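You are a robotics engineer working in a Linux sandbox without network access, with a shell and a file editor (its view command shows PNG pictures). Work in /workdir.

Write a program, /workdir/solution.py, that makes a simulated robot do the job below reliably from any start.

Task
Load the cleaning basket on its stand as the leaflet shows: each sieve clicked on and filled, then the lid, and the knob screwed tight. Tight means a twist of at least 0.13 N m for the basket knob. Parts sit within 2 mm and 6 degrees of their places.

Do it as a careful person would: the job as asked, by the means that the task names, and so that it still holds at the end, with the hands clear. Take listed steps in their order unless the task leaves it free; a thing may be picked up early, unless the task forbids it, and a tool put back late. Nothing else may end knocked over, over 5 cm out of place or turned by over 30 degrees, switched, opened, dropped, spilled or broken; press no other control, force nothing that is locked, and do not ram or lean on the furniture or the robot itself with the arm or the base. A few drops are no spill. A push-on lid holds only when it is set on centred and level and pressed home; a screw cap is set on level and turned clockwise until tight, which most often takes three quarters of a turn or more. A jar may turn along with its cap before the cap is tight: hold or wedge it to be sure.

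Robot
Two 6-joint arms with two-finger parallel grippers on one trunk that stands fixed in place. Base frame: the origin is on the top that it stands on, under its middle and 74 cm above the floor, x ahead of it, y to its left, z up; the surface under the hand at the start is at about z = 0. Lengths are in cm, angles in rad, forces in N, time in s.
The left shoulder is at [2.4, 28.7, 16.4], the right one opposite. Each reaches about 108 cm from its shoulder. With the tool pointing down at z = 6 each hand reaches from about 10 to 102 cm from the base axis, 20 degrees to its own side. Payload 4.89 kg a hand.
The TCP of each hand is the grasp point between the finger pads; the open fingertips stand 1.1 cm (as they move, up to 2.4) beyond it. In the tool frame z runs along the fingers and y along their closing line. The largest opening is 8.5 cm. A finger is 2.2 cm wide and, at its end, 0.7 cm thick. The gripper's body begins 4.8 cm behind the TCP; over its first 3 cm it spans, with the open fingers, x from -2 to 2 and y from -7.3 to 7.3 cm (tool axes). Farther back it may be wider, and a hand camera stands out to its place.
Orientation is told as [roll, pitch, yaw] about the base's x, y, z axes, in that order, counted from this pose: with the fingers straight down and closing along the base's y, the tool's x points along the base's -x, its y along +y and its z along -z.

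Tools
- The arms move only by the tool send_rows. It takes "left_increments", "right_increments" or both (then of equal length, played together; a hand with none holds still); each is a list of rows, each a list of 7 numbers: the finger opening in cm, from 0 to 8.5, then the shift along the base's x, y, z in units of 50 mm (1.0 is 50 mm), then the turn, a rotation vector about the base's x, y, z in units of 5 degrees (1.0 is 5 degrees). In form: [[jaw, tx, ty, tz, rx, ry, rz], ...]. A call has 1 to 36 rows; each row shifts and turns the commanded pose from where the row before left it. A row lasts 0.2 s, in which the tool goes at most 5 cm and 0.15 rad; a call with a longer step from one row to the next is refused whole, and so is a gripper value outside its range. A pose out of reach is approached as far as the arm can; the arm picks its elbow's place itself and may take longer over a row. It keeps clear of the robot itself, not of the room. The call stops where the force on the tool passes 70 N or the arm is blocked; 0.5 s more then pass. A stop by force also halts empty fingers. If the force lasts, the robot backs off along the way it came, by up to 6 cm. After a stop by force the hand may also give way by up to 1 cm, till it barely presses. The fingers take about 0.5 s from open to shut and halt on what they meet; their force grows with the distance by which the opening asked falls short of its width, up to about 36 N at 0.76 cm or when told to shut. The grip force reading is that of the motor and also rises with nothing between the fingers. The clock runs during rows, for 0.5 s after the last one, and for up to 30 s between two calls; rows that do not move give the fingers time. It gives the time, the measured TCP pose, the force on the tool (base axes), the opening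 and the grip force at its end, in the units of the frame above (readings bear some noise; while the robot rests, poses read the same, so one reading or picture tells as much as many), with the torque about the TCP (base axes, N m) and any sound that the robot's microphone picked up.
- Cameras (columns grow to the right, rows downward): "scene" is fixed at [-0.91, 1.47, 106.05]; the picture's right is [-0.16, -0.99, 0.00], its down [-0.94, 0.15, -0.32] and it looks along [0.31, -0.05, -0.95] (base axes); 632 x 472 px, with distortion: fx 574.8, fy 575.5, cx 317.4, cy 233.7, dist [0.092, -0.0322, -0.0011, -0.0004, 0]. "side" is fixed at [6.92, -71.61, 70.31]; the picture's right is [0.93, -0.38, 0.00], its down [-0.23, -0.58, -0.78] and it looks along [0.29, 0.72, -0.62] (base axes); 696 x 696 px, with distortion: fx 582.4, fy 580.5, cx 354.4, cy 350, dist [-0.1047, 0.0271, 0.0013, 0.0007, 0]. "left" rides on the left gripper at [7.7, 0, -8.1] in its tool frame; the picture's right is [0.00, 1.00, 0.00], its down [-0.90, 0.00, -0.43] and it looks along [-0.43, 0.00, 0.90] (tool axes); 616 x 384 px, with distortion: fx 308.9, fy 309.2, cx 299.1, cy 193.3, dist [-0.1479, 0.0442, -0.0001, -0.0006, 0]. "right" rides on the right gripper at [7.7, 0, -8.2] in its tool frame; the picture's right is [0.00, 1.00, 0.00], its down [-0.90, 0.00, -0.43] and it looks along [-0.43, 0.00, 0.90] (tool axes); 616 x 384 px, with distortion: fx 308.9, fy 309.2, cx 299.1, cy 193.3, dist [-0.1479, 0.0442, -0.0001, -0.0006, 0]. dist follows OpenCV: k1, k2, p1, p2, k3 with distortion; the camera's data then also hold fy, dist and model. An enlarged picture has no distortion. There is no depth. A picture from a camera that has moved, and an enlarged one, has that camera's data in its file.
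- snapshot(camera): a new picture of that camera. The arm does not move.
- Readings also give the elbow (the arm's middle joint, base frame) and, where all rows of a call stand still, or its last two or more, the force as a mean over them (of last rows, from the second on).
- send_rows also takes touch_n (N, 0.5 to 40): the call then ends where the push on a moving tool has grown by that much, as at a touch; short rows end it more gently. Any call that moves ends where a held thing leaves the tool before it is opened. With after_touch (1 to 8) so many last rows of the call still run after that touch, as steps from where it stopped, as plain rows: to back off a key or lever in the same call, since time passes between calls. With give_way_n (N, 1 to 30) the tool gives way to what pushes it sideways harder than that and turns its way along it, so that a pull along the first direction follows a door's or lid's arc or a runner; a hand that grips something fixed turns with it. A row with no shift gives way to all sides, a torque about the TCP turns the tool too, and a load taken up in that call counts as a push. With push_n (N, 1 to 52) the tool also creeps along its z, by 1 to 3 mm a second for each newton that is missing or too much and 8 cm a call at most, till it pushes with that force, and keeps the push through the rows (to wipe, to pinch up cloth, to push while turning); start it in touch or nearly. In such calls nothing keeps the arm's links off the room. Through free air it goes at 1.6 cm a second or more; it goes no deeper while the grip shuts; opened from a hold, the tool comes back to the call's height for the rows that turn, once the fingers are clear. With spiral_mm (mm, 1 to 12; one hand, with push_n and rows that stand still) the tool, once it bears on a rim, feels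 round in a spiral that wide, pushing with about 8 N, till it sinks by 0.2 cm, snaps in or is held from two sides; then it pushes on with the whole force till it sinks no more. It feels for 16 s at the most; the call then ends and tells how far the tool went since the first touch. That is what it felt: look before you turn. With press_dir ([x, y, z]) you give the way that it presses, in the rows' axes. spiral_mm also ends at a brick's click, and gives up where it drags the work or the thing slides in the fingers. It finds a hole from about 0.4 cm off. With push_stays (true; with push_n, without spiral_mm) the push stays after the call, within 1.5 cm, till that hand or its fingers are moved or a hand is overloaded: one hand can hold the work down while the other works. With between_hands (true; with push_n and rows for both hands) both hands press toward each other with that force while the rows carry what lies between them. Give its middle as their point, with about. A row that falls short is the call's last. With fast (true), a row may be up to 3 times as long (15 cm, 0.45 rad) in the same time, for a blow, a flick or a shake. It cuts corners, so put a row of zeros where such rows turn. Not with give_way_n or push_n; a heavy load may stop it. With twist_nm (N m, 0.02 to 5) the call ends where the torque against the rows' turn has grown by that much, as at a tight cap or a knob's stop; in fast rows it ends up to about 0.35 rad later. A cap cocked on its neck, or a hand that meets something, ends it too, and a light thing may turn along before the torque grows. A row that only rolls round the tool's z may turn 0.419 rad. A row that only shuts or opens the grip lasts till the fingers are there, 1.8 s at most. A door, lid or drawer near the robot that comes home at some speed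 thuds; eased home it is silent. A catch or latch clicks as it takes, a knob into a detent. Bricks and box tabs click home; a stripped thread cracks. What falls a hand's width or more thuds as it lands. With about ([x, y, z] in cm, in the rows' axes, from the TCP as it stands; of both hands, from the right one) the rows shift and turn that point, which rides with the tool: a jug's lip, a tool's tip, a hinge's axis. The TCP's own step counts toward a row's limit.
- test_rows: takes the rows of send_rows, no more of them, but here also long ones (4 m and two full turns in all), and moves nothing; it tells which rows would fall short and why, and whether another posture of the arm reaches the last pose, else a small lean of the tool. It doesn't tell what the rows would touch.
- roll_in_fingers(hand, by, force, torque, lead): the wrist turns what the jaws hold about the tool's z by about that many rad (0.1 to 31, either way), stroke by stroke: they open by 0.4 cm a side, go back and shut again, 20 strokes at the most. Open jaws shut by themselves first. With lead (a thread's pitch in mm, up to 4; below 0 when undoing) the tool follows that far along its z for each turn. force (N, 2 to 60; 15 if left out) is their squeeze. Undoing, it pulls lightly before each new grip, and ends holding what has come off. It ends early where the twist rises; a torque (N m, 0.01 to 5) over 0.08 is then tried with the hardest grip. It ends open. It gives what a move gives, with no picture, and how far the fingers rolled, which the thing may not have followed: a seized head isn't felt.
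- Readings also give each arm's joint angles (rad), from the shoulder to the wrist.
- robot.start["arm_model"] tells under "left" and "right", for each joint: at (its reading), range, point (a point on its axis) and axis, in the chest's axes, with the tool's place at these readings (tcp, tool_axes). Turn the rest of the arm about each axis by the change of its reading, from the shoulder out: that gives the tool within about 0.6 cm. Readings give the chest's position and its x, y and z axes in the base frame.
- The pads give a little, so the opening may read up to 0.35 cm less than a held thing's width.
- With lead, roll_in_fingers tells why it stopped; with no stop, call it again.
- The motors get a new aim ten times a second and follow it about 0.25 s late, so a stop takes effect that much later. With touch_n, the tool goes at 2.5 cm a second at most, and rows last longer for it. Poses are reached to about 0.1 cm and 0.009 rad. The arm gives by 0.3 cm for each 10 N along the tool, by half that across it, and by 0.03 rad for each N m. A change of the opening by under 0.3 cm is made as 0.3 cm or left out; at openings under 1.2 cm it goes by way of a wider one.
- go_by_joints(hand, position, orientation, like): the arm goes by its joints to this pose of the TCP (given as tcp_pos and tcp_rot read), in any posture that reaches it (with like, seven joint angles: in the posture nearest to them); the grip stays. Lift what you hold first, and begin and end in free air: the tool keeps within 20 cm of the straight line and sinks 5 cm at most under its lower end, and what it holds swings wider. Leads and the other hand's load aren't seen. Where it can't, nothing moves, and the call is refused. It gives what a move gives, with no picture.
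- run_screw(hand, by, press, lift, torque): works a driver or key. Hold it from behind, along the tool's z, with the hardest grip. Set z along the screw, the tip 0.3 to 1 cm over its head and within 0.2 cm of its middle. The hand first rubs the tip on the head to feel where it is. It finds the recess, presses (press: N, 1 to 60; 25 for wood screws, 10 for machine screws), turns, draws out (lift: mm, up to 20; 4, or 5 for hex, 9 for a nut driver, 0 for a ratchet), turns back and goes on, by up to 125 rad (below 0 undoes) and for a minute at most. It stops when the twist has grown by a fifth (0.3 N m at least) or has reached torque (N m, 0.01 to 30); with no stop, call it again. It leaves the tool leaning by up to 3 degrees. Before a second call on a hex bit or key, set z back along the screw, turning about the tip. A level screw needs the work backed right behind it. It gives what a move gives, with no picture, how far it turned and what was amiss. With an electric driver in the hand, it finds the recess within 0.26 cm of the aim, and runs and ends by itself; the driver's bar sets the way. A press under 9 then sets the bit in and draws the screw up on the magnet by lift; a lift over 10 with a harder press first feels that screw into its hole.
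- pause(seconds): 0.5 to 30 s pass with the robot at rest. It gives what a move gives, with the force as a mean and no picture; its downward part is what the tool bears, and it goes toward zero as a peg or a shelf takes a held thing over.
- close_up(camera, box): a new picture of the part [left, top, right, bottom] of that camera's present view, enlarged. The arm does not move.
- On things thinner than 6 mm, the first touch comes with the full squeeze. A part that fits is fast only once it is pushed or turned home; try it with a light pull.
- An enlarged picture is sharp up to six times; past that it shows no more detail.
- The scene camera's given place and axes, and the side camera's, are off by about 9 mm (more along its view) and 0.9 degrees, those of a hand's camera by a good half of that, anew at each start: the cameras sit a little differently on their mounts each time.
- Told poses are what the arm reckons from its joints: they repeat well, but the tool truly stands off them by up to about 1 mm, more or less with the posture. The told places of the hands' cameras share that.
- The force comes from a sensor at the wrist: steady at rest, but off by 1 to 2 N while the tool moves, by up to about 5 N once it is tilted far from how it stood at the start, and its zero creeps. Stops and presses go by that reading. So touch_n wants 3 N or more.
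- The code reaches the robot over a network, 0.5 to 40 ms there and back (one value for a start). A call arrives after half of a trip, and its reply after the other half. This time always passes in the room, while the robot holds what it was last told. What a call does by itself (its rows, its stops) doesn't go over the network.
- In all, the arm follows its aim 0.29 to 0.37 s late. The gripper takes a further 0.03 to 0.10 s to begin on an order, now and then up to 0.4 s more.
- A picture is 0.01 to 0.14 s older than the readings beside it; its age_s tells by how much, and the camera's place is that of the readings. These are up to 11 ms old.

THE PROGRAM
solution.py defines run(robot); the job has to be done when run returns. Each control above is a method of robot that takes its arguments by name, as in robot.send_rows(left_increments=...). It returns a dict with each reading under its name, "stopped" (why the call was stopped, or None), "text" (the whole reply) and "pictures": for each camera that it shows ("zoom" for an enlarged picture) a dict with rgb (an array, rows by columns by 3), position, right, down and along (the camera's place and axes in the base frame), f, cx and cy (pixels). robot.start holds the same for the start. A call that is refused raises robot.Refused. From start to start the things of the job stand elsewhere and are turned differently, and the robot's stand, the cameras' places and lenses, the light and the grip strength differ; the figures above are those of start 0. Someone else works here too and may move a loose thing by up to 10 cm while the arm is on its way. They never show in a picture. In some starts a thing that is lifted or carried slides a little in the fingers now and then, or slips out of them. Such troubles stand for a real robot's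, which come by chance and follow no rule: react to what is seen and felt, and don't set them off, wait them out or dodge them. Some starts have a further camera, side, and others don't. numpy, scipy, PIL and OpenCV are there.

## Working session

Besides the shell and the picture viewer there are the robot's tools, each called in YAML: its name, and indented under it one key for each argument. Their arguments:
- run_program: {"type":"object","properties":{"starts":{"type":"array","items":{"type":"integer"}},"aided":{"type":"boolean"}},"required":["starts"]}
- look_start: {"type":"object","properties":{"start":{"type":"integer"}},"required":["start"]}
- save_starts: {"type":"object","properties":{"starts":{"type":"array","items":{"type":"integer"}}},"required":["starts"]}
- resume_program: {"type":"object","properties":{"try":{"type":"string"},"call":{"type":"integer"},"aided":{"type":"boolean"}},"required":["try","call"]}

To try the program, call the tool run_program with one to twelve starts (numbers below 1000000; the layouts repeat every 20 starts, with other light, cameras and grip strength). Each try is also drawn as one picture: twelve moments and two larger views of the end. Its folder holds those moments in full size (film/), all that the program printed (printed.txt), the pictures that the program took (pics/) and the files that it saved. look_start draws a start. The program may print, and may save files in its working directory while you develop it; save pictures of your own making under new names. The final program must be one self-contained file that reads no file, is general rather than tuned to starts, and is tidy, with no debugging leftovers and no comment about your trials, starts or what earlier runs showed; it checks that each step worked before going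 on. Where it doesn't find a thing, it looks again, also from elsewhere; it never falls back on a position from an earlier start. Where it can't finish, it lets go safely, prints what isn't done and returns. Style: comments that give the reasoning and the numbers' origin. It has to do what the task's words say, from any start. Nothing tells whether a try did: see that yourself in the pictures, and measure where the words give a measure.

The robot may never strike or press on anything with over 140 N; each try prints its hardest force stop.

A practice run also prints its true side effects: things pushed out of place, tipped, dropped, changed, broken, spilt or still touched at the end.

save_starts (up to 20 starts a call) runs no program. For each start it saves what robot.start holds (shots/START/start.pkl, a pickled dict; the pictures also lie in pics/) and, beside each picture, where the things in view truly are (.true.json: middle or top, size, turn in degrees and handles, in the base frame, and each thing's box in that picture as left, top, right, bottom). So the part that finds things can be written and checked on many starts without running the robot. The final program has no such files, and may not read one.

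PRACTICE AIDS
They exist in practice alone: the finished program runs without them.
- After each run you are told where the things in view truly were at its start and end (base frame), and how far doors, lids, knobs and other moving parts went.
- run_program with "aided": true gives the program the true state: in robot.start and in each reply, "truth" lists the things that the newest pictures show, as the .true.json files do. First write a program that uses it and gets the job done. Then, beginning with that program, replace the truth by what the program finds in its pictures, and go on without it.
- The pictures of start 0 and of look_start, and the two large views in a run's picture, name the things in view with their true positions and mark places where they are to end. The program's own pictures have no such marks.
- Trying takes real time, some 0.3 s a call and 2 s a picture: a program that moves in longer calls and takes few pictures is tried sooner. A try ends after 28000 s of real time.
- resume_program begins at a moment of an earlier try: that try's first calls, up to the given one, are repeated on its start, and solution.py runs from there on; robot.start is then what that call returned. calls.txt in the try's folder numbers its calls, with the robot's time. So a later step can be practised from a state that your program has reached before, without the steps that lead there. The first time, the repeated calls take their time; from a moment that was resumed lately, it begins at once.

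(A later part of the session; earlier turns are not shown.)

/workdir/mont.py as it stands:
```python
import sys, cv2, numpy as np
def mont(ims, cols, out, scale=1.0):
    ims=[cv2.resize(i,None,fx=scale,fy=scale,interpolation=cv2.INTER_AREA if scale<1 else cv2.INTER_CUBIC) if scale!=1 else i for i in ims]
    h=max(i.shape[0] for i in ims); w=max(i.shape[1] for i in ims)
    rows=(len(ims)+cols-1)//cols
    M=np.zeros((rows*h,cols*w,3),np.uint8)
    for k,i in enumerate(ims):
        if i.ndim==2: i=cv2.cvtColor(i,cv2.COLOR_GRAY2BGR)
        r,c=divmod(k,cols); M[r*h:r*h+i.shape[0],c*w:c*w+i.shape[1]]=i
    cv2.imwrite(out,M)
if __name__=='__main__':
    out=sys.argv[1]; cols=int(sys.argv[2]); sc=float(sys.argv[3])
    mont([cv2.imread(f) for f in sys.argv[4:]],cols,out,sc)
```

View /workdir/v/b.png

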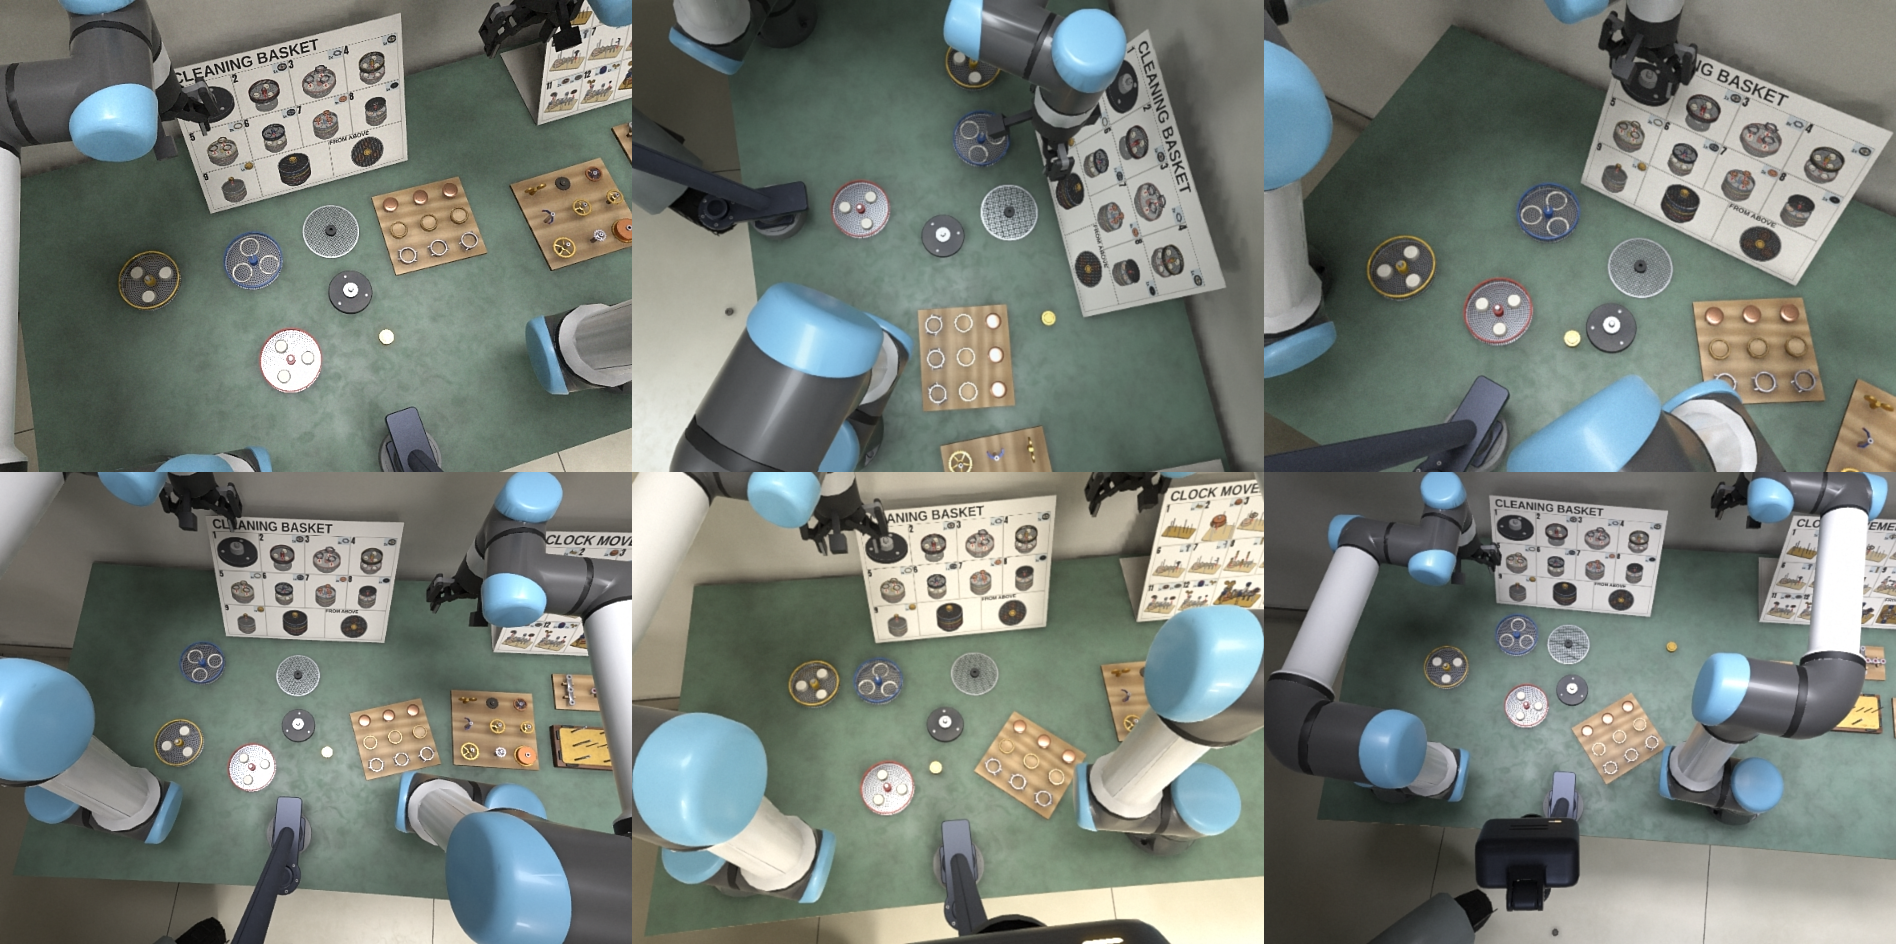

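View /workdir/v/c.png

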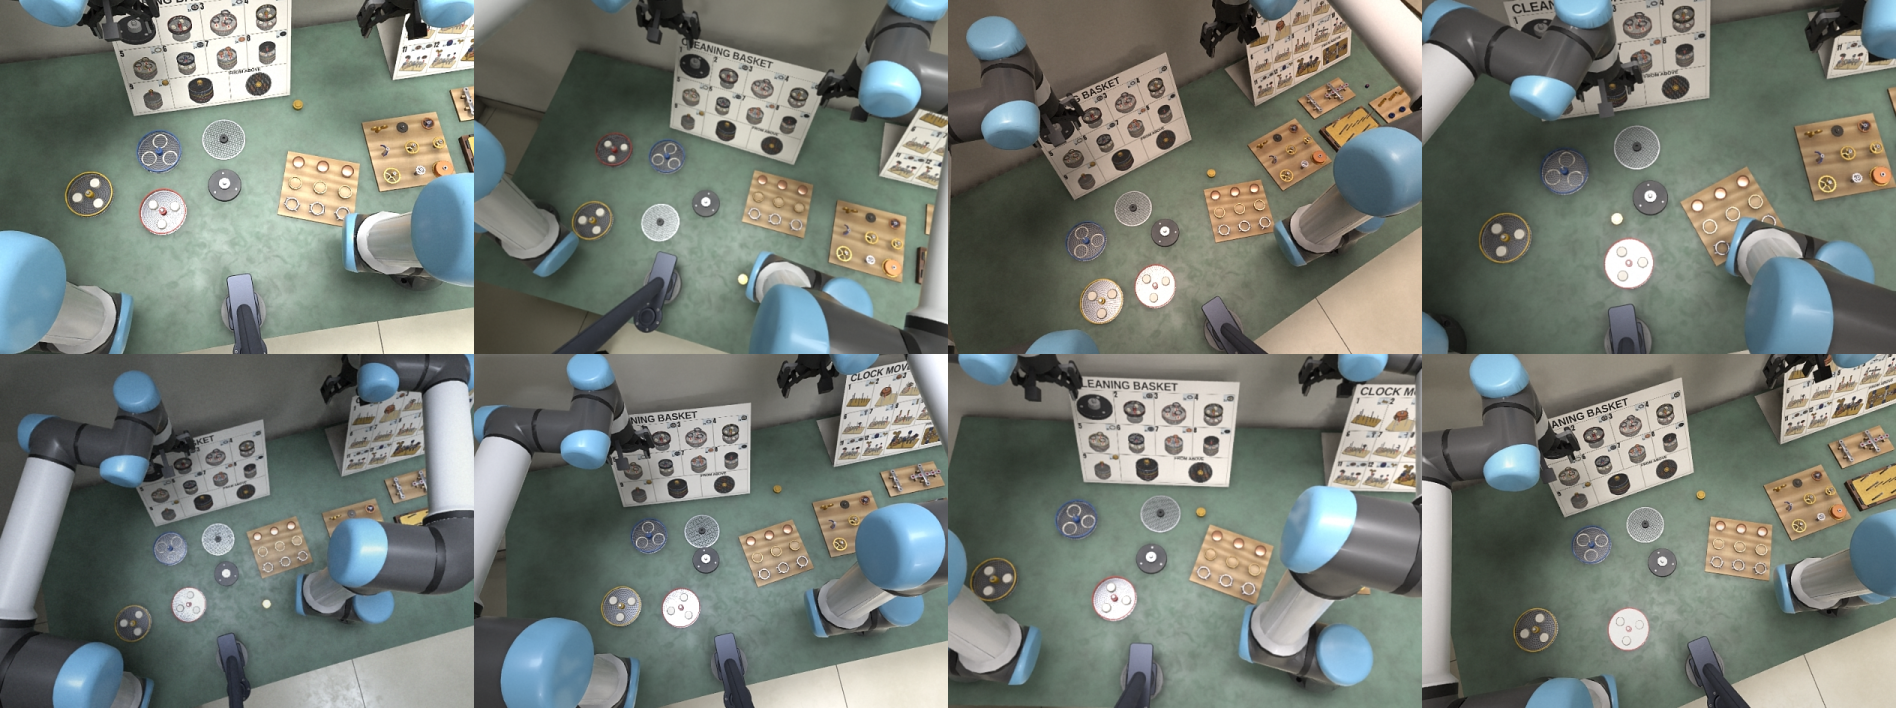

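```bash
cd /workdir; cat > lib0.py <<'E'
import numpy as np, cv2, pickle, time
from scipy.spatial.transform import Rotation as Rot
R0=np.diag([-1.,1.,-1.])
def rpy2R(r): return Rot.from_euler('xyz',r).as_matrix()@R0
class A:
    def __init__(s,robot):
        s.r=robot; s.last=robot.start; s.jaw={'left':8.5,'right':8.5}; s.n=0
    def pose(s,h): return np.array(s.last[h+'_tcp_pos'],float), rpy2R(s.last[h+'_tcp_rot'])
    def rows(s,h,p,rpy,jaw=None,step=4.5,rs=0.14):
        p0,Ra=s.pose(h); d=np.array(p,float)-p0; rv=Rot.from_matrix(rpy2R(rpy)@Ra.T).as_rotvec()
        n=int(max(1,np.ceil(np.linalg.norm(d)/step),np.ceil(np.linalg.norm(rv)/rs)))
        if jaw is not None: s.jaw[h]=jaw
        return [[s.jaw[h],*(d/n/5),*(rv/n/np.radians(5))]]*n
    def send(s,h,rows,**k):
        rows=[[float(x) for x in r] for r in rows]
        for i in range(0,len(rows),36):
            s.last=s.r.send_rows(**{h+'_increments':rows[i:i+36]},**k)
        return s.last
    def go(s,h,p,rpy=(0,0,0),jaw=None,step=4.5,**k):
        r=s.send(h,s.rows(h,p,rpy,jaw,step),**k)
        print('go',h,np.round(p,2),'->',r[h+'_tcp_pos'],r[h+'_tcp_rot'],'F',r[h+'_contact_force'],'T',r[h+'_wrist_torque'],'w',r[h+'_grip_width'],r[h+'_grip_force'],r['stopped'],'t',r['t'],list(r.get('pictures',{})))
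        return r
    def keep(s,name,pic):
        pickle.dump(pic,open(name+'.pkl','wb')); cv2.imwrite(name+'.png',pic['rgb'][...,::-1])
    def snap(s,cam,name):
        r=s.r.snapshot(camera=cam); p=r['pictures'][cam]; s.keep(name,p); return p
    def zoom(s,cam,box,name):
        r=s.r.close_up(camera=cam,box=[int(b) for b in box]); p=r['pictures']['zoom']; s.keep(name,p); print(name,p['rgb'].shape,{k:v for k,v in p.items() if k!='rgb'}); return p
E
cat lib0.py > solution.py; cat >> solution.py <<'E'
def run(robot):
    a=A(robot)
    print(robot.start.get('truth'))
    a.zoom('scene',[190,0,460,170],'leaf_all')
    for i,(x,y) in enumerate([(200,25),(315,15),(210,80),(315,70)]):
        a.zoom('scene',[x,y,x+135,y+85],f'leaf{i}')
    r=a.go('left',[35,10,32])
    print(r['text'])
    a.snap('left','L0')
    a.go('left',[38,0,25],(0,-0.6,0))
    a.snap('left','L1')
    a.zoom('left',[0,0,308,192],'L1a')
    a.zoom('left',[308,0,616,192],'L1b')
E
```

```text
(no output)
```

run_program:
  starts: [4]
  aided: true

```text
start 4: the program ran to its end; ended at 4 s after 11 calls; force stops 0; side effects: none; picture: runs/002_start4/film.png
truly, at the start (base frame, cm): empty steel case middle [30.7, -16.0, 2.0], turned -117.0 degrees; empty steel case middle [29.9, -22.2, 2.0], turned -92.0 degrees; empty steel case middle [29.2, -28.3, 2.0], turned -67.0 degrees; gold bezel middle [36.2, -16.7, 1.8], turned -117.0 degrees; gold bezel middle [35.5, -22.8, 1.8], turned -92.0 degrees; gold bezel middle [34.8, -29.0, 1.8], turned -67.0 degrees; copper case cover middle [41.8, -17.3, 1.8], turned -117.0 degrees; copper case cover middle [41.1, -23.5, 1.8], turned -92.0 degrees; copper case cover middle [40.3, -29.6, 1.8], turned -67.0 degrees; gauze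 lid middle [43.3, 6.5, 0.6], turned -175.0 degrees; red rimmed sieve middle [28.2, 14.3, 1.6], turned 158.0 degrees; yellow rimmed sieve middle [30.4, 35.1, 1.6], turned -96.0 degrees; blue rimmed sieve middle [43.9, 20.4, 2.2], turned 90.0 degrees; basket knob middle [7.4, -17.5, 0.9], turned 53.0 degrees; basket leaflet middle [63.4, -1.9, 13.3], turned -90.0 degrees; winding key middle [38.9, -41.2, 2.3], turned -90.0 degrees
truly, at the end (base frame, cm): empty steel case middle [30.7, -16.0, 2.0], turned -117.0 degrees; empty steel case middle [29.9, -22.2, 2.0], turned -92.0 degrees; empty steel case middle [29.2, -28.3, 2.0], turned -67.0 degrees; gold bezel middle [36.2, -16.7, 1.8], turned -117.0 degrees; gold bezel middle [35.5, -22.8, 1.8], turned -92.0 degrees; gold bezel middle [34.8, -29.0, 1.8], turned -67.0 degrees; copper case cover middle [41.8, -17.3, 1.8], turned -117.0 degrees; copper case cover middle [41.1, -23.5, 1.8], turned -92.0 degrees; copper case cover middle [40.3, -29.6, 1.8], turned -67.0 degrees; gauze lid middle [43.3, 6.5, 0.6], turned -175.0 degrees; red rimmed sieve middle [28.2, 14.3, 1.6], turned 158.0 degrees; blue rimmed sieve middle [43.9, 20.4, 2.2], turned 90.0 degrees; basket knob middle [7.4, -17.5, 0.9], turned 53.0 degrees; basket leaflet middle [63.4, -1.9, 13.3], turned -90.0 degrees; case parts board middle [35.5, -22.8, 0.9], turned -97.0 degrees; winding key middle [38.9, -41.2, 2.3], turned -90.0 degrees
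[-0.0868, -0.9962,  0.    ]), 'down': array([-0.9668,  0.0842, -0.2414]), 'along': array([ 0.2405, -0.021 , -0.9704]), 'f': 2476.2, 'cx': 549.1, 'cy': 1010.5, 'age_s': 0.03}
leaf1 (472, 632, 3) {'position': array([ 12.61,   4.22, 100.94]), 'right': array([-0.0868, -0.9962,  0.    ]), 'down': array([-0.9668,  0.0842, -0.2414]), 'along': array([ 0.2405, -0.021 , -0.9704]), 'f': 2479.2, 'cx': 11.2, 'cy': 1057.0, 'age_s': 0.037}
leaf2 (472, 632, 3) {'position': array([ 12.61,   4.22, 100.94]), 'right': array([-0.0868, -0.9962,  0.    ]), 'down': array([-0.9668,  0.0842, -0.2414]), 'along': array([ 0.2405, -0.021 , -0.9704]), 'f': 2464.4, 'cx': 502.2, 'cy': 754.4, 'age_s': 0.043}
leaf3 (472, 632, 3) {'position': array([ 12.61,   4.22, 100.94]), 'right': array([-0.0868, -0.9962,  0.    ]), 'down': array([-0.9668,  0.0842, -0.2414]), 'along': array([ 0.2405, -0.021 , -0.9704]), 'f': 2470.3, 'cx': 11.2, 'cy': 801.5, 'age_s': 0.05}
go left [35 10 32] -> [34.95, 10.04, 32.05] [0.0, -0.005, 0.001] F [0.7, 0.7, 0.0] T [-0.1, 0.11, -0.01] w 8.53 0.1 None t 2.4 []
t: 2.4
left_tcp_pos: [34.95, 10.04, 32.05]
left_tcp_rot: [0.0, -0.005, 0.001]
left_contact_force: [0.7, 0.7, 0.0]
left_wrist_torque: [-0.1, 0.11, -0.01]
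left_grip_width: 8.53
left_grip_force: 0.1
left_joint angles: [0.52, -0.195, 0.0, 1.813, 1.623, 1.574, 0.522]
left_elbow: [-1.49, 45.5, 58.09]
right_tcp_pos: [56.01, -25.25, 31.29]
right_tcp_rot: [0.0, 0.0, 0.0]
right_contact_force: [-0.1, -0.2, -0.2]
right_wrist_torque: [0.03, -0.02, 0.0]
right_grip_width: 8.53
right_grip_force: 0.0
right_joint angles: [0.066, 0.047, 0.0, 1.609, 1.655, 1.571, 0.066]
right_elbow: [7.9, -41.19, 58.89]
left joints allow a turn about the tool's z of: [3.491, -2.443]
chest position: [-0.02, -0.01, 16.39]
chest axes: [[1.0, 0.0, 0.0], [0.0, 1.0, 0.0], [0.0, 0.0, 1.0]]
go left [38  0 25] -> [37.98, -0.0, 25.05] [-0.002, -0.592, 0.0] F [-1.0, -0.4, 1.2] T [0.06, -0.11, -0.07] w 8.53 0.1 None t 4.2 []
L1a (385, 616, 3) {'position': array([27.1 ,  0.  , 27.55]), 'right': array([ 0.e+00,  1.e+00, -7.e-04]), 'down': array([5.071e-01, 6.000e-04, 8.619e-01]), 'along': array([ 8.619e-01, -4.000e-04, -5.071e-01]), 'f': 543.7, 'cx': 599.1, 'cy': 387.1, 'age_s': 0.047}
L1b (385, 616, 3) {'position': array([ 2.710e+01, -1.000e-02,  2.754e+01]), 'right': array([-1.e-04,  1.e+00, -8.e-04]), 'down': array([5.066e-01, 7.000e-04, 8.622e-01]), 'along': array([ 8.622e-01, -3.000e-04, -5.066e-01]), 'f': 538.9, 'cx': -15.7, 'cy': 385.6, 'age_s': 0.044}
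```

```bash
cd /workdir; ls -R runs/002_start4; cat runs/002_start4/calls.txt; head -c 3000 runs/002_start4/printed.txt; cd runs/002_start4; python3 ../../mont.py ../../v/a.png 2 1.4 leaf0.png leaf1.png leaf2.png leaf3.png
```

```text
runs/002_start4:
L0.pkl
L0.png
L1.pkl
L1.png
L1a.pkl
L1a.png
L1b.pkl
L1b.png
calls.txt
film
film.png
leaf0.pkl
leaf0.png
leaf1.pkl
leaf1.png
leaf2.pkl
leaf2.png
leaf3.pkl
leaf3.png
leaf_all.pkl
leaf_all.png
pics
printed.txt
solution.py

runs/002_start4/film:
00_0s.png
01_0s.png
02_0s.png
03_0s.png
04_0s.png
05_0s.png
06_4s.png
07_4s.png
08_4s.png
09_4s.png
10_4s.png
11_4s.png

runs/002_start4/pics:
000_left.json
000_left.png
000_right.json
000_right.png
000_scene.json
000_scene.png
000_side.json
000_side.png
001_zoom.json
001_zoom.png
002_zoom.json
002_zoom.png
003_zoom.json
003_zoom.png
004_zoom.json
004_zoom.png
005_zoom.json
005_zoom.png
007_left.json
007_left.png
009_left.json
009_left.png
010_zoom.json
010_zoom.png
011_zoom.json
011_zoom.png
1 0.1 s close_up
2 0.1 s close_up
3 0.2 s close_up
4 0.2 s close_up
5 0.2 s close_up
6 2.4 s send_rows
7 2.4 s snapshot
8 4.2 s send_rows
9 4.2 s snapshot
10 4.2 s close_up
11 4.2 s close_up
[{'name': 'empty steel case', 'centre': [30.7, -16.0, 2.0], 'size': [3.9, 3.1, 0.8], 'yaw': -117.0, 'tilt': 0, 'foot_top_z': [1.6, 2.4]}, {'name': 'empty steel case', 'centre': [29.9, -22.2, 2.0], 'size': [3.9, 3.1, 0.8], 'yaw': -92.0, 'tilt': 0, 'foot_top_z': [1.6, 2.4]}, {'name': 'empty steel case', 'centre': [29.2, -28.3, 2.0], 'size': [3.9, 3.1, 0.8], 'yaw': -67.0, 'tilt': 0, 'foot_top_z': [1.6, 2.4]}, {'name': 'gold bezel', 'centre': [36.2, -16.7, 1.8], 'size': [3.5, 3.4, 0.5], 'yaw': -117.0, 'tilt': 0, 'foot_top_z': [1.6, 2.1]}, {'name': 'gold bezel', 'centre': [35.5, -22.8, 1.8], 'size': [3.5, 3.4, 0.5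], 'yaw': -92.0, 'tilt': 0, 'foot_top_z': [1.6, 2.1]}, {'name': 'gold bezel', 'centre': [34.8, -29.0, 1.8], 'size': [3.5, 3.4, 0.5], 'yaw': -67.0, 'tilt': 0, 'foot_top_z': [1.6, 2.1]}, {'name': 'copper case cover', 'centre': [41.8, -17.3, 1.8], 'size': [3.1, 3.1, 0.5], 'yaw': -117.0, 'tilt': 0, 'foot_top_z': [1.6, 2.1]}, {'name': 'copper case cover', 'centre': [41.1, -23.5, 1.8], 'size': [3.1, 3.1, 0.5], 'yaw': -92.0, 'tilt': 0, 'foot_top_z': [1.6, 2.1]}, {'name': 'copper case cover', 'centre': [40.3, -29.6, 1.8], 'size': [3.1, 3.1, 0.5], 'yaw': -67.0, 'tilt': 0, 'foot_top_z': [1.6, 2.1]}, {'name': 'gauze lid', 'centre': [43.3, 6.5, 0.6], 'size': [11.3, 11.3, 1.1], 'yaw': -175.0, 'tilt': 0, 'foot_top_z': [0.0, 1.1]}, {'name': 'red rimmed sieve', 'centre': [28.2, 14.3, 1.6], 'size': [11.3, 11.3, 3.1], 'yaw': 158.0, 'tilt': 0, 'foot_top_z': [0.0, 3.1]}, {'name': 'yellow rimmed sieve', 'centre': [30.4, 35.1, 1.6], 'size': [11.3, 11.3, 3.1], 'yaw': -96.0, 'tilt': 0, 'foot_top_z': [0.0, 3.1]}, {'name': 'blue rimmed sieve', 'centre': [43.9, 20.4, 2.2], 'size': [11.3, 11.3, 4.4], 'yaw': 90.0, 'tilt': 0, 'foot_top_z': [0.0, 4.4]}, {'name': 'basket knob', 'centre': [7.4, -17.5, 0.9], 'size': [2.7, 2.7, 1.7], 'yaw': 53.0, 'tilt': 0, 'foot_top_z': [0.0, 1.7]}, {'name': 'basket leaflet', 'centre': [63.4, -1.9, 13.3], 'size': [42.0, 19.3, 26.5], 'yaw': -90.0, 'tilt': 0, 'foot_top_z': [0.0, 26.5]}, {'name': 'winding key', 'centre': [38.9, -41.2, 2.3], 'size': [4.4, 1.0, 3.1], 'yaw': -90.0, 'tilt': 0, 'foot_top_z': [0.8, 3.9]}]
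leaf_all (472, 632, 3) {'position': array([ 12.61,   4.22, 100.94]), 'right': array([-0.0868, -0.9962,  0.    ]), 'down': array([-0.9668,  0.0842, -0.2414]), 'along': array([ 0.2405, -0.021 , -0.9704]), 'f': 1235.2, 'cx': 298.2, 'cy': 557.7, 'age_s': 0.024}
leaf0 (472, 632, 3) {'position': array([ 12.61,   4.22, 100.94]), 'right': array([-0.0868, -0.9962,  0.    ]), 'down': array([-0.9668,  0.0842, -0.2414]), 'along': array([ 0.2405, -0.021 , -0.9704]), 'f': 2476.2, 'cx': 549.1, 'cy': 1010.5, 'age_s': 0.03}
leaf1 (472, 632, 3) {'position': array([ 12.61,   4.22, 100.94]), 'right': array([-0.0868, -0.9962,  0.    ]), 'down': array([-0.9668,  0.0842, -0.2414]), 'along': array([ 0.2405, -0.021 , -0.9704]), 'f': 2479.2, 'cx': 11.2, 'cy': 1057.0, 'age_s': 0.037}
leaf2 (472, 632, 3) {'position': array([ 12.61,   4.22, 100.94]), 'right': ar
```

View /workdir/v/a.png

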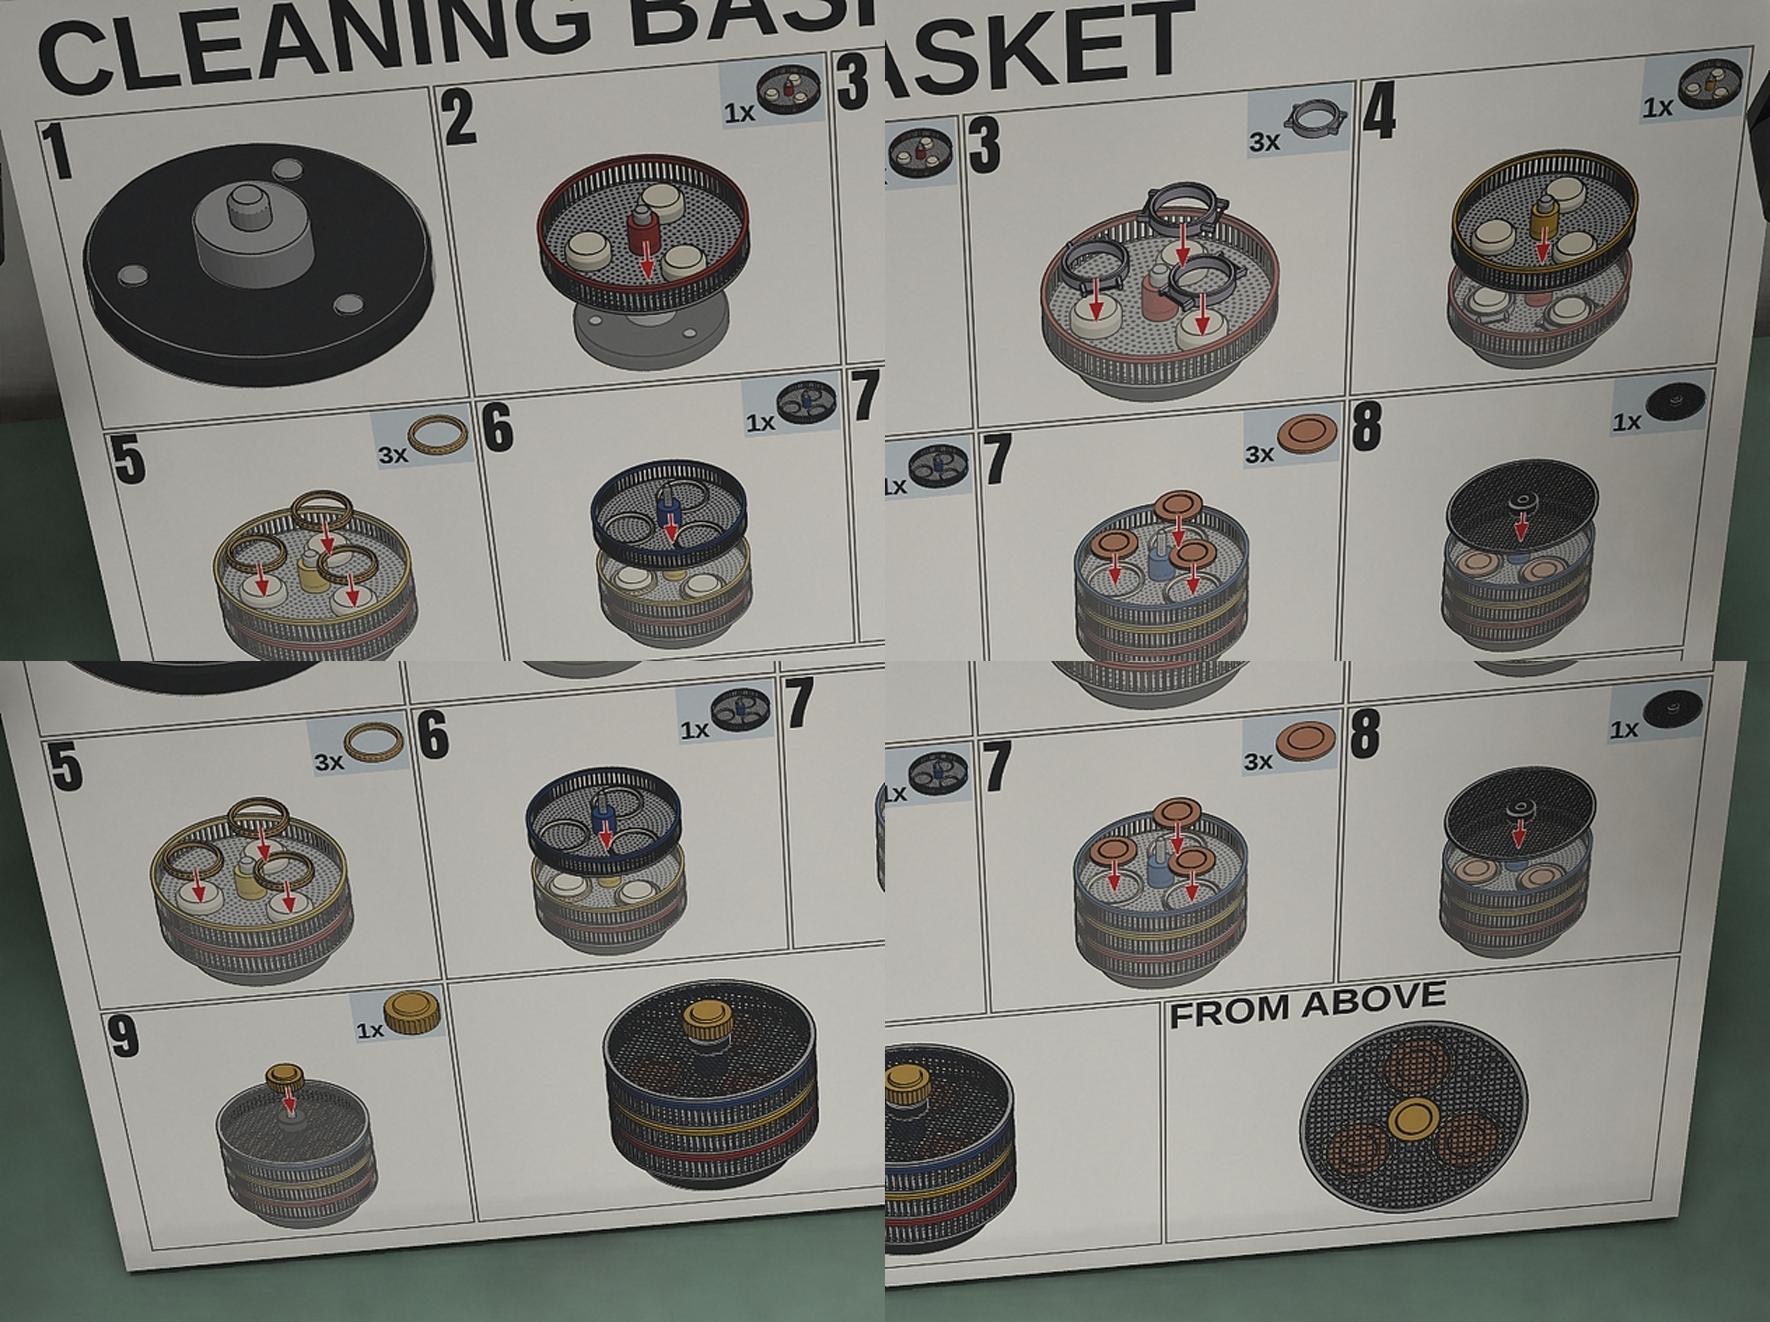

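```bash
cd /workdir/runs/002_start4; python3 ../../mont.py ../../v/a.png 2 1.4 L0.png L1.png L1a.png L1b.png
```

```text
(no output)
```

View /workdir/v/a.png

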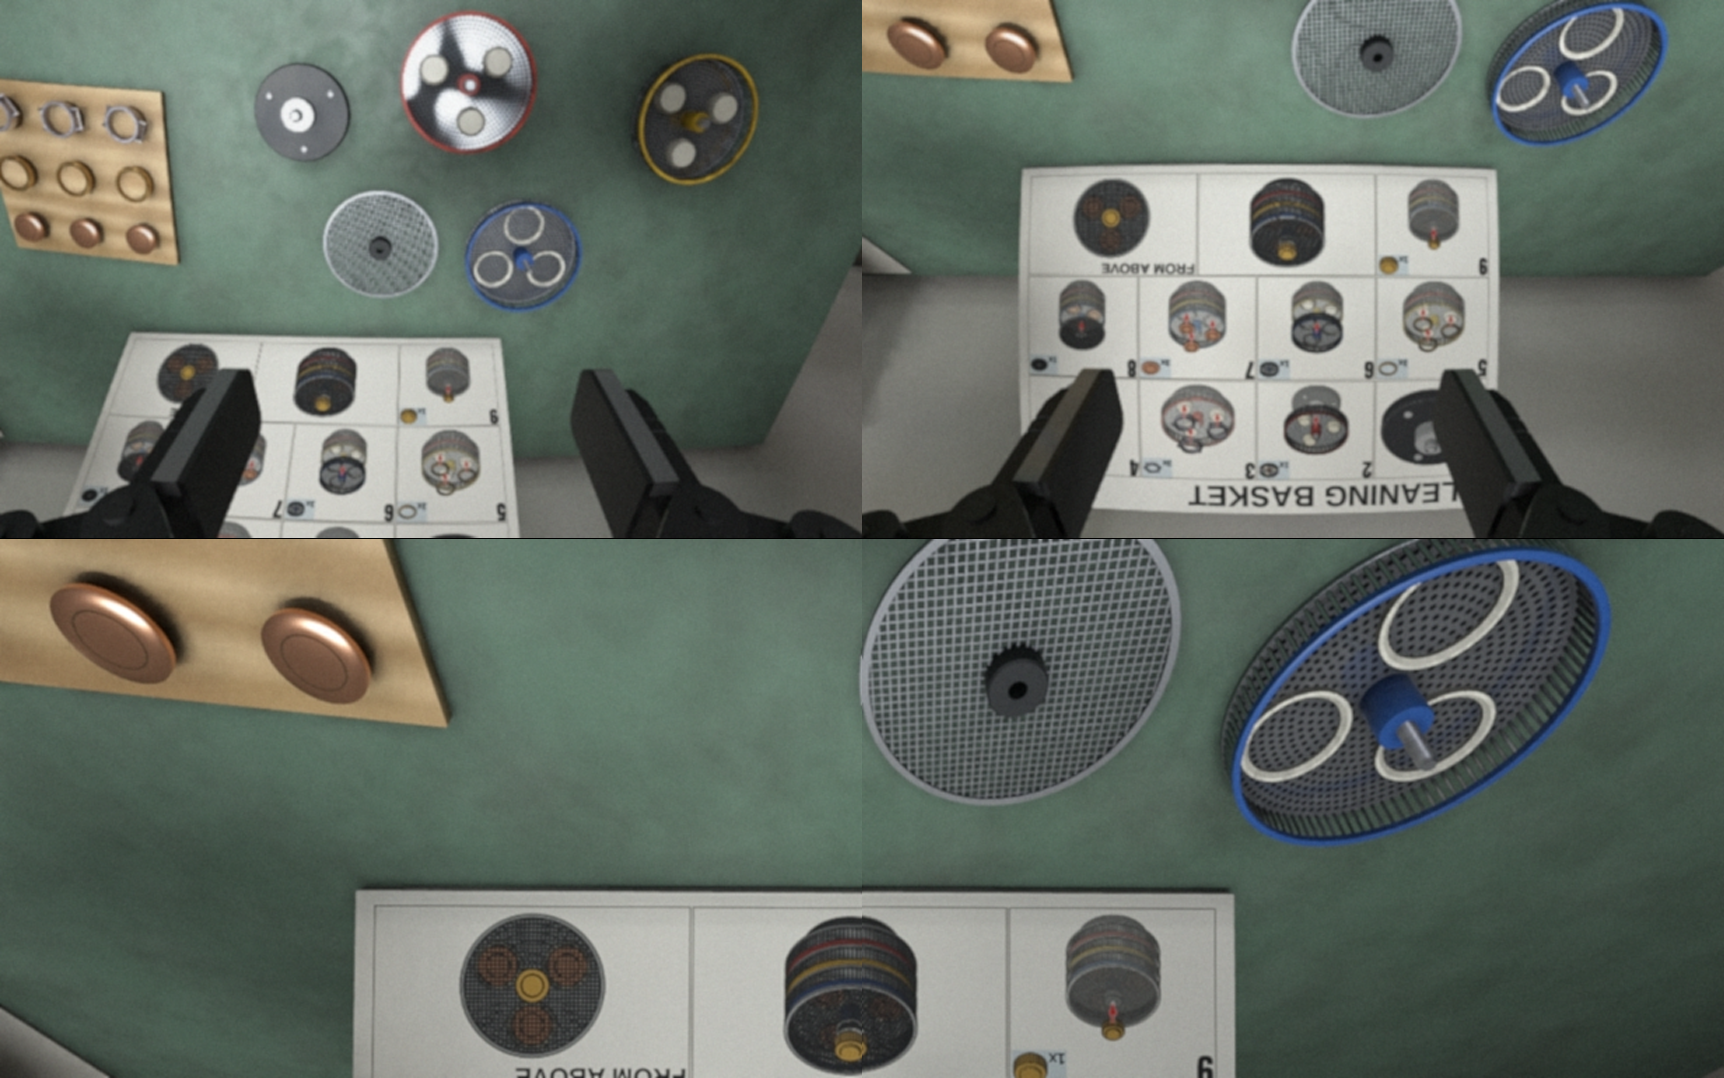

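View /workdir/runs/002_start4/film.png

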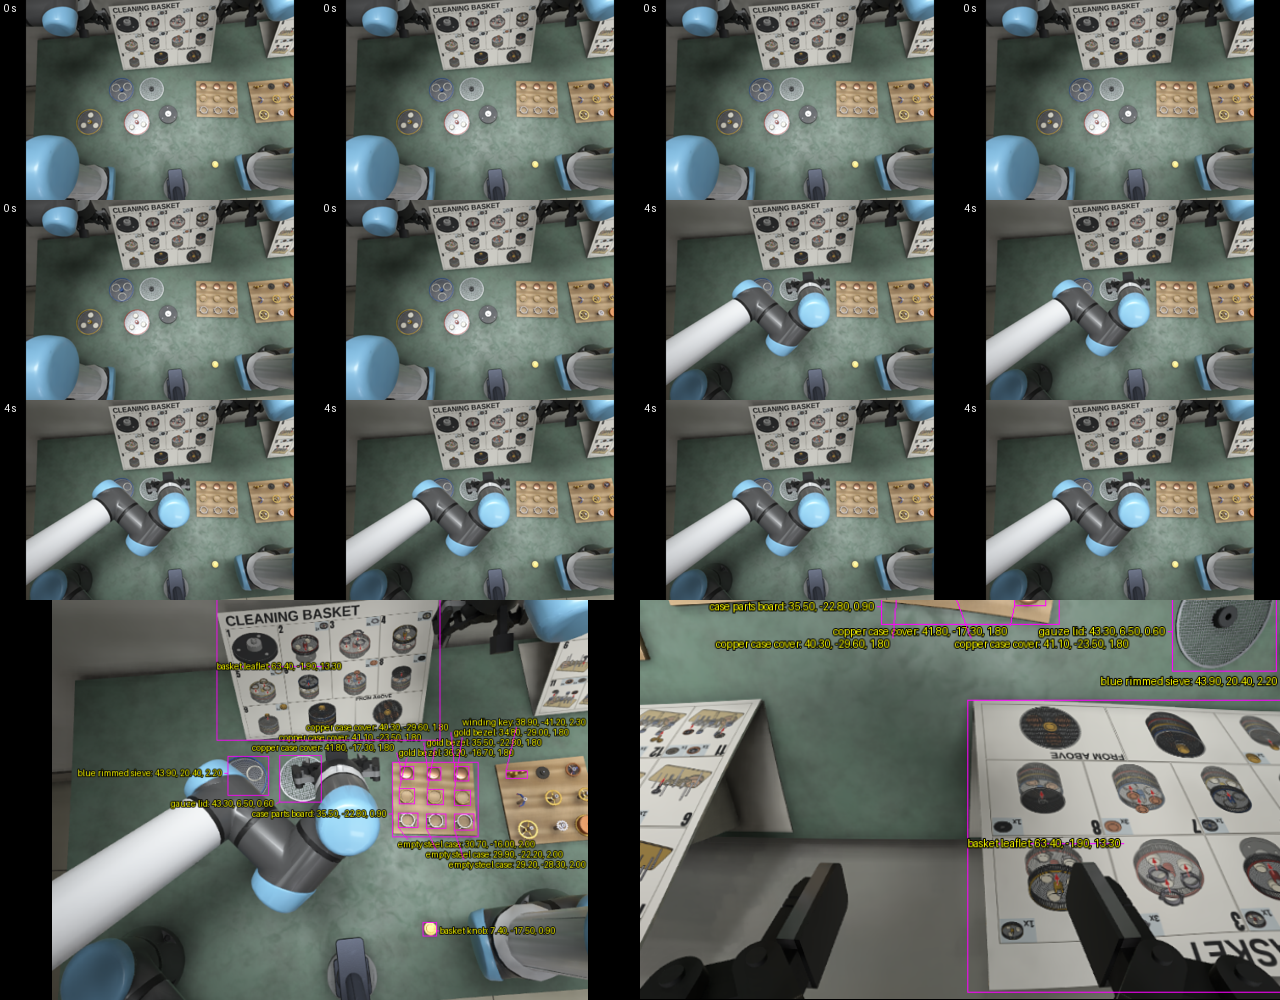

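```bash
cd /workdir; cat >> lib0.py <<'E'
class Cam:
    def __init__(s,p):
        s.p=np.array(p['position'],float); s.R=np.array([p['right'],p['down'],p['along']],float)
        u,_,vt=np.linalg.svd(s.R); s.R=u@vt
        s.f=np.array([p['f'],p.get('fy') or p['f']],float); s.c=np.array([p['cx'],p['cy']],float)
        d=p.get('dist'); s.d=np.zeros(5) if d is None else np.array(d,float); s.rgb=p.get('rgb')
    def proj(s,P):
        q=(np.asarray(P,float)-s.p)@s.R.T; x=q[...,0]/q[...,2]; y=q[...,1]/q[...,2]
        k1,k2,p1,p2,k3=s.d; r2=x*x+y*y; g=1+r2*(k1+r2*(k2+r2*k3))
        return np.stack([x*g+2*p1*x*y+p2*(r2+2*x*x),y*g+p1*(r2+2*y*y)+2*p2*x*y],-1)*s.f+s.c
    def ray(s,uv):
        uv=np.asarray(uv,float); K=np.array([[s.f[0],0,s.c[0]],[0,s.f[1],s.c[1]],[0,0,1]])
        n=cv2.undistortPointsIter(uv.reshape(-1,1,2),K,s.d,None,None,(3,50,1e-9)).reshape(uv.shape)
        return np.concatenate([n,np.ones(n.shape[:-1]+(1,))],-1)@s.R
    def at(s,uv,z):
        d=s.ray(uv); return s.p+d*((z-s.p[2])/d[...,2])[...,None]
def handcam(a,h):
    p,R=a.pose(h); m=a.r.start['pictures'][h] if 'pictures' in a.r.start and h in a.r.start['pictures'] else a.pic0[h]
    p0=np.array(a.r.start[h+'_tcp_pos']); Rs=rpy2R(a.r.start[h+'_tcp_rot']); D=R@Rs.T
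    return Cam(dict(m,position=p+D@(np.array(m['position'])-p0),right=D@m['right'],down=D@m['down'],along=D@m['along']))
def zoomat(a,h,P,half,name):
    c=handcam(a,h) if h in('left','right') else Cam(a.r.start['pictures'][h])
    uv=c.proj(P); d=(np.array(P)-c.p)@c.R[2]; r=half*c.f[0]/d
    H,W=c.rgb.shape[:2]
    box=[max(0,uv[0]-r),max(0,uv[1]-r),min(W,uv[0]+r),min(H,uv[1]+r)]
    print('box',np.round(box))
    return a.zoom(h,box,name)
E
python3 - <<'E'
exec(open('/workdir/lib0.py').read())
p=pickle.load(open('/workdir/runs/002_start4/L0.pkl','rb'));c=Cam(p)
print(c.at([302/1.4,112/1.4],0.8), c.at([296/1.4,116/1.4],2.5),c.at([470/1.4,85/1.4],3.1))
E
cat lib0.py > solution.py; cat >> solution.py <<'E'
def run(robot):
    a=A(robot)
    T={}
    for t in robot.start['truth']: T.setdefault(t['name'],[]).append(np.array(t['centre']))
    S=np.array([31.2,-0.5,1.5])
    red,yel,blu,lid,knob=[T[n][0] for n in('red rimmed sieve','yellow rimmed sieve','blue rimmed sieve','gauze lid','basket knob')]
    a.go('left',[38,0,25],(0,-0.6,0))
    for i,(x,y) in enumerate([(225,260),(295,260),(140,120),(390,260)]):
        pass
    # views straight down: pitch so that the camera looks vertically
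    def top(h,P,half,name,H=20):
        pit=0.25
        R=rpy2R((0,pit,0)); off=R@np.array([7.7,0,-8.1])
        a.go(h,np.array([P[0],P[1],P[2]+H])-off,(0,pit,0)); zoomat(a,h,P,half,name)
    def low(h,P,half,name,yaw=0):
        pit=-0.75
        R=rpy2R((0,pit,yaw)); off=R@np.array([7.7,0,-8.1])
        a.go(h,np.array([P[0]-17*np.cos(yaw),P[1]-17*np.sin(yaw),11])-off,(0,pit,yaw)); zoomat(a,h,P,half,name)
    top('left',S,5,'stand_top'); zoomat(a,'left',S+[0,0,1],2,'stand_top2')
    top('left',red,6.2,'red_top'); top('left',yel,6.2,'yel_top'); top('left',blu,6.2,'blu_top'); top('left',lid,6.2,'lid_top')
    low('left',lid,6.2,'lid_low'); zoomat(a,'left',lid,2,'lid_low2')
    low('left',blu,6.2,'blu_low'); zoomat(a,'left',blu,2.6,'blu_low2')
    low('left',yel,6.2,'yel_low',-0.5); zoomat(a,'left',yel,2.4,'yel_low2')
    low('left',red,6.2,'red_low',-0.5); zoomat(a,'left',red,2.4,'red_low2')
    low('left',S,5,'stand_low',-0.5); zoomat(a,'left',S,2.2,'stand_low2')
    a.go('left',[40,20,30])
    for n,k in(('empty steel case','case'),('gold bezel','bez'),('copper case cover','cov')):
        top('right',T[n][0],2.4,k+'_top')
    top('right',knob,2,'knob_top')
    a.go('right',[30,-20,20])
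    for n,k in(('empty steel case','case'),('gold bezel','bez'),('copper case cover','cov')):
        low('right',T[n][0],2.4,k+'_low',0.7)
    a.go('right',[30,-20,25])
E
```

```text
[30.85771917 -0.25851172  0.8       ] [31.02048862 -0.36303592  2.5       ] [28.59817924 14.19108505  3.1       ]
```

run_program:
  starts: [4]
  aided: true

```text
start 4: the program crashed; ended at 16 s after 20 calls; force stops 0; side effects: none; picture: runs/003_start4/film.png
truly, at the start (base frame, cm): empty steel case middle [30.7, -16.0, 2.0], turned -117.0 degrees; empty steel case middle [29.9, -22.2, 2.0], turned -92.0 degrees; empty steel case middle [29.2, -28.3, 2.0], turned -67.0 degrees; gold bezel middle [36.2, -16.7, 1.8], turned -117.0 degrees; gold bezel middle [35.5, -22.8, 1.8], turned -92.0 degrees; gold bezel middle [34.8, -29.0, 1.8], turned -67.0 degrees; copper case cover middle [41.8, -17.3, 1.8], turned -117.0 degrees; copper case cover middle [41.1, -23.5, 1.8], turned -92.0 degrees; copper case cover middle [40.3, -29.6, 1.8], turned -67.0 degrees; gauze lid middle [43.3, 6.5, 0.6], turned -175.0 degrees; red rimmed sieve middle [28.2, 14.3, 1.6], turned 158.0 degrees; yellow rimmed sieve middle [30.4, 35.1, 1.6], turned -96.0 degrees; blue rimmed sieve middle [43.9, 20.4, 2.2], turned 90.0 degrees; basket knob middle [7.4, -17.5, 0.9], turned 53.0 degrees; basket leaflet middle [63.4, -1.9, 13.3], turned -90.0 degrees; winding key middle [38.9, -41.2, 2.3], turned -90.0 degrees
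truly, at the end (base frame, cm): empty steel case middle [30.7, -16.0, 2.0], turned -117.0 degrees; empty steel case middle [29.9, -22.2, 2.0], turned -92.0 degrees; empty steel case middle [29.2, -28.3, 2.0], turned -67.0 degrees; gold bezel middle [36.2, -16.7, 1.8], turned -117.0 degrees; gold bezel middle [35.5, -22.8, 1.8], turned -92.0 degrees; gold bezel middle [34.8, -29.0, 1.8], turned -67.0 degrees; copper case cover middle [41.8, -17.3, 1.8], turned -117.0 degrees; copper case cover middle [41.1, -23.5, 1.8], turned -92.0 degrees; copper case cover middle [40.3, -29.6, 1.8], turned -67.0 degrees; gauze lid middle [43.3, 6.5, 0.6], turned -175.0 degrees; red rimmed sieve middle [28.2, 14.3, 1.6], turned 158.0 degrees; yellow rimmed sieve middle [30.4, 35.1, 1.6], turned -96.0 degrees; blue rimmed sieve middle [43.9, 20.4, 2.2], turned 90.0 degrees; basket knob middle [7.4, -17.5, 0.9], turned 53.0 degrees; basket leaflet middle [63.4, -1.9, 13.3], turned -90.0 degrees; winding key middle [38.9, -41.2, 2.3], turned -90.0 degrees
 -3.000e-04,  9.303e-01]), 'along': array([ 0.9303, -0.0056, -0.3669]), 'f': 583.8, 'cx': 311.9, 'cy': 306.7, 'age_s': 0.037}
box [266. 106. 329. 168.]
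lid_low2 (385, 616, 3) {'position': array([26.32,  6.69, 11.13]), 'right': array([ 0.0052,  1.    , -0.0016]), 'down': array([ 3.666e-01, -5.000e-04,  9.304e-01]), 'along': array([ 0.9304, -0.0054, -0.3666]), 'f': 1854.6, 'cx': 320.7, 'cy': 536.8, 'age_s': 0.043}
go left [38.06 20.4  10.32] -> [38.07, 20.28, 10.29] [-0.001, -0.749, -0.005] F [-1.2, -1.6, 1.3] T [0.21, -0.11, 0.05] w 8.53 0.1 None t 15.0 []
box [201.  60. 402. 260.]
blu_low (385, 616, 3) {'position': array([26.93, 20.41, 11.07]), 'right': array([ 0.0079,  1.    , -0.0014]), 'down': array([ 0.3665, -0.0015,  0.9304]), 'along': array([ 0.9303, -0.0079, -0.3665]), 'f': 570.3, 'cx': 304.9, 'cy': 259.0, 'age_s': 0.044}
box [259. 118. 343. 202.]
blu_low2 (385, 616, 3) {'position': array([26.93, 20.41, 11.07]), 'right': array([ 0.0077,  1.    , -0.0013]), 'down': array([ 0.3665, -0.0015,  0.9304]), 'along': array([ 0.9304, -0.0076, -0.3665]), 'f': 1401.3, 'cx': 299.1, 'cy': 345.2, 'age_s': 0.03}
go left [25.27 37.9  10.32] -> [37.62, 20.96, 10.29] [0.0, -0.749, -0.019] F [-0.8, -1.2, 0.7] T [0.16, -0.13, 0.02] w 8.53 0.0 None t 16.0 []
box [922.   0. 616. -12.]
Traceback (most recent call last):
  File "solution.py", line 78, in run
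    low('left',yel,6.2,'yel_low',-0.5); zoomat(a,'left',yel,2.4,'yel_low2')
    ~~~^^^^^^^^^^^^^^^^^^^^^^^^^^^^^^^
  File "solution.py", line 73, in low
    a.go(h,np.array([P[0]-17*np.cos(yaw),P[1]-17*np.sin(yaw),11])-off,(0,pit,yaw)); zoomat(a,h,P,half,name)
                                                                                    ~~~~~~^^^^^^^^^^^^^^^^^
  File "solution.py", line 55, in zoomat
    return a.zoom(h,box,name)
           ~~~~~~^^^^^^^^^^^^
  File "solution.py", line 28, in zoom
    r=s.r.close_up(camera=cam,box=[int(b) for b in box]); p=r['pictures']['zoom']; s.keep(name,p); print(name,p['rgb'].shape,{k:v for k,v in p.items() if k!='rgb'}); return p
Refused: 921 is not a number from 0 to 616
```

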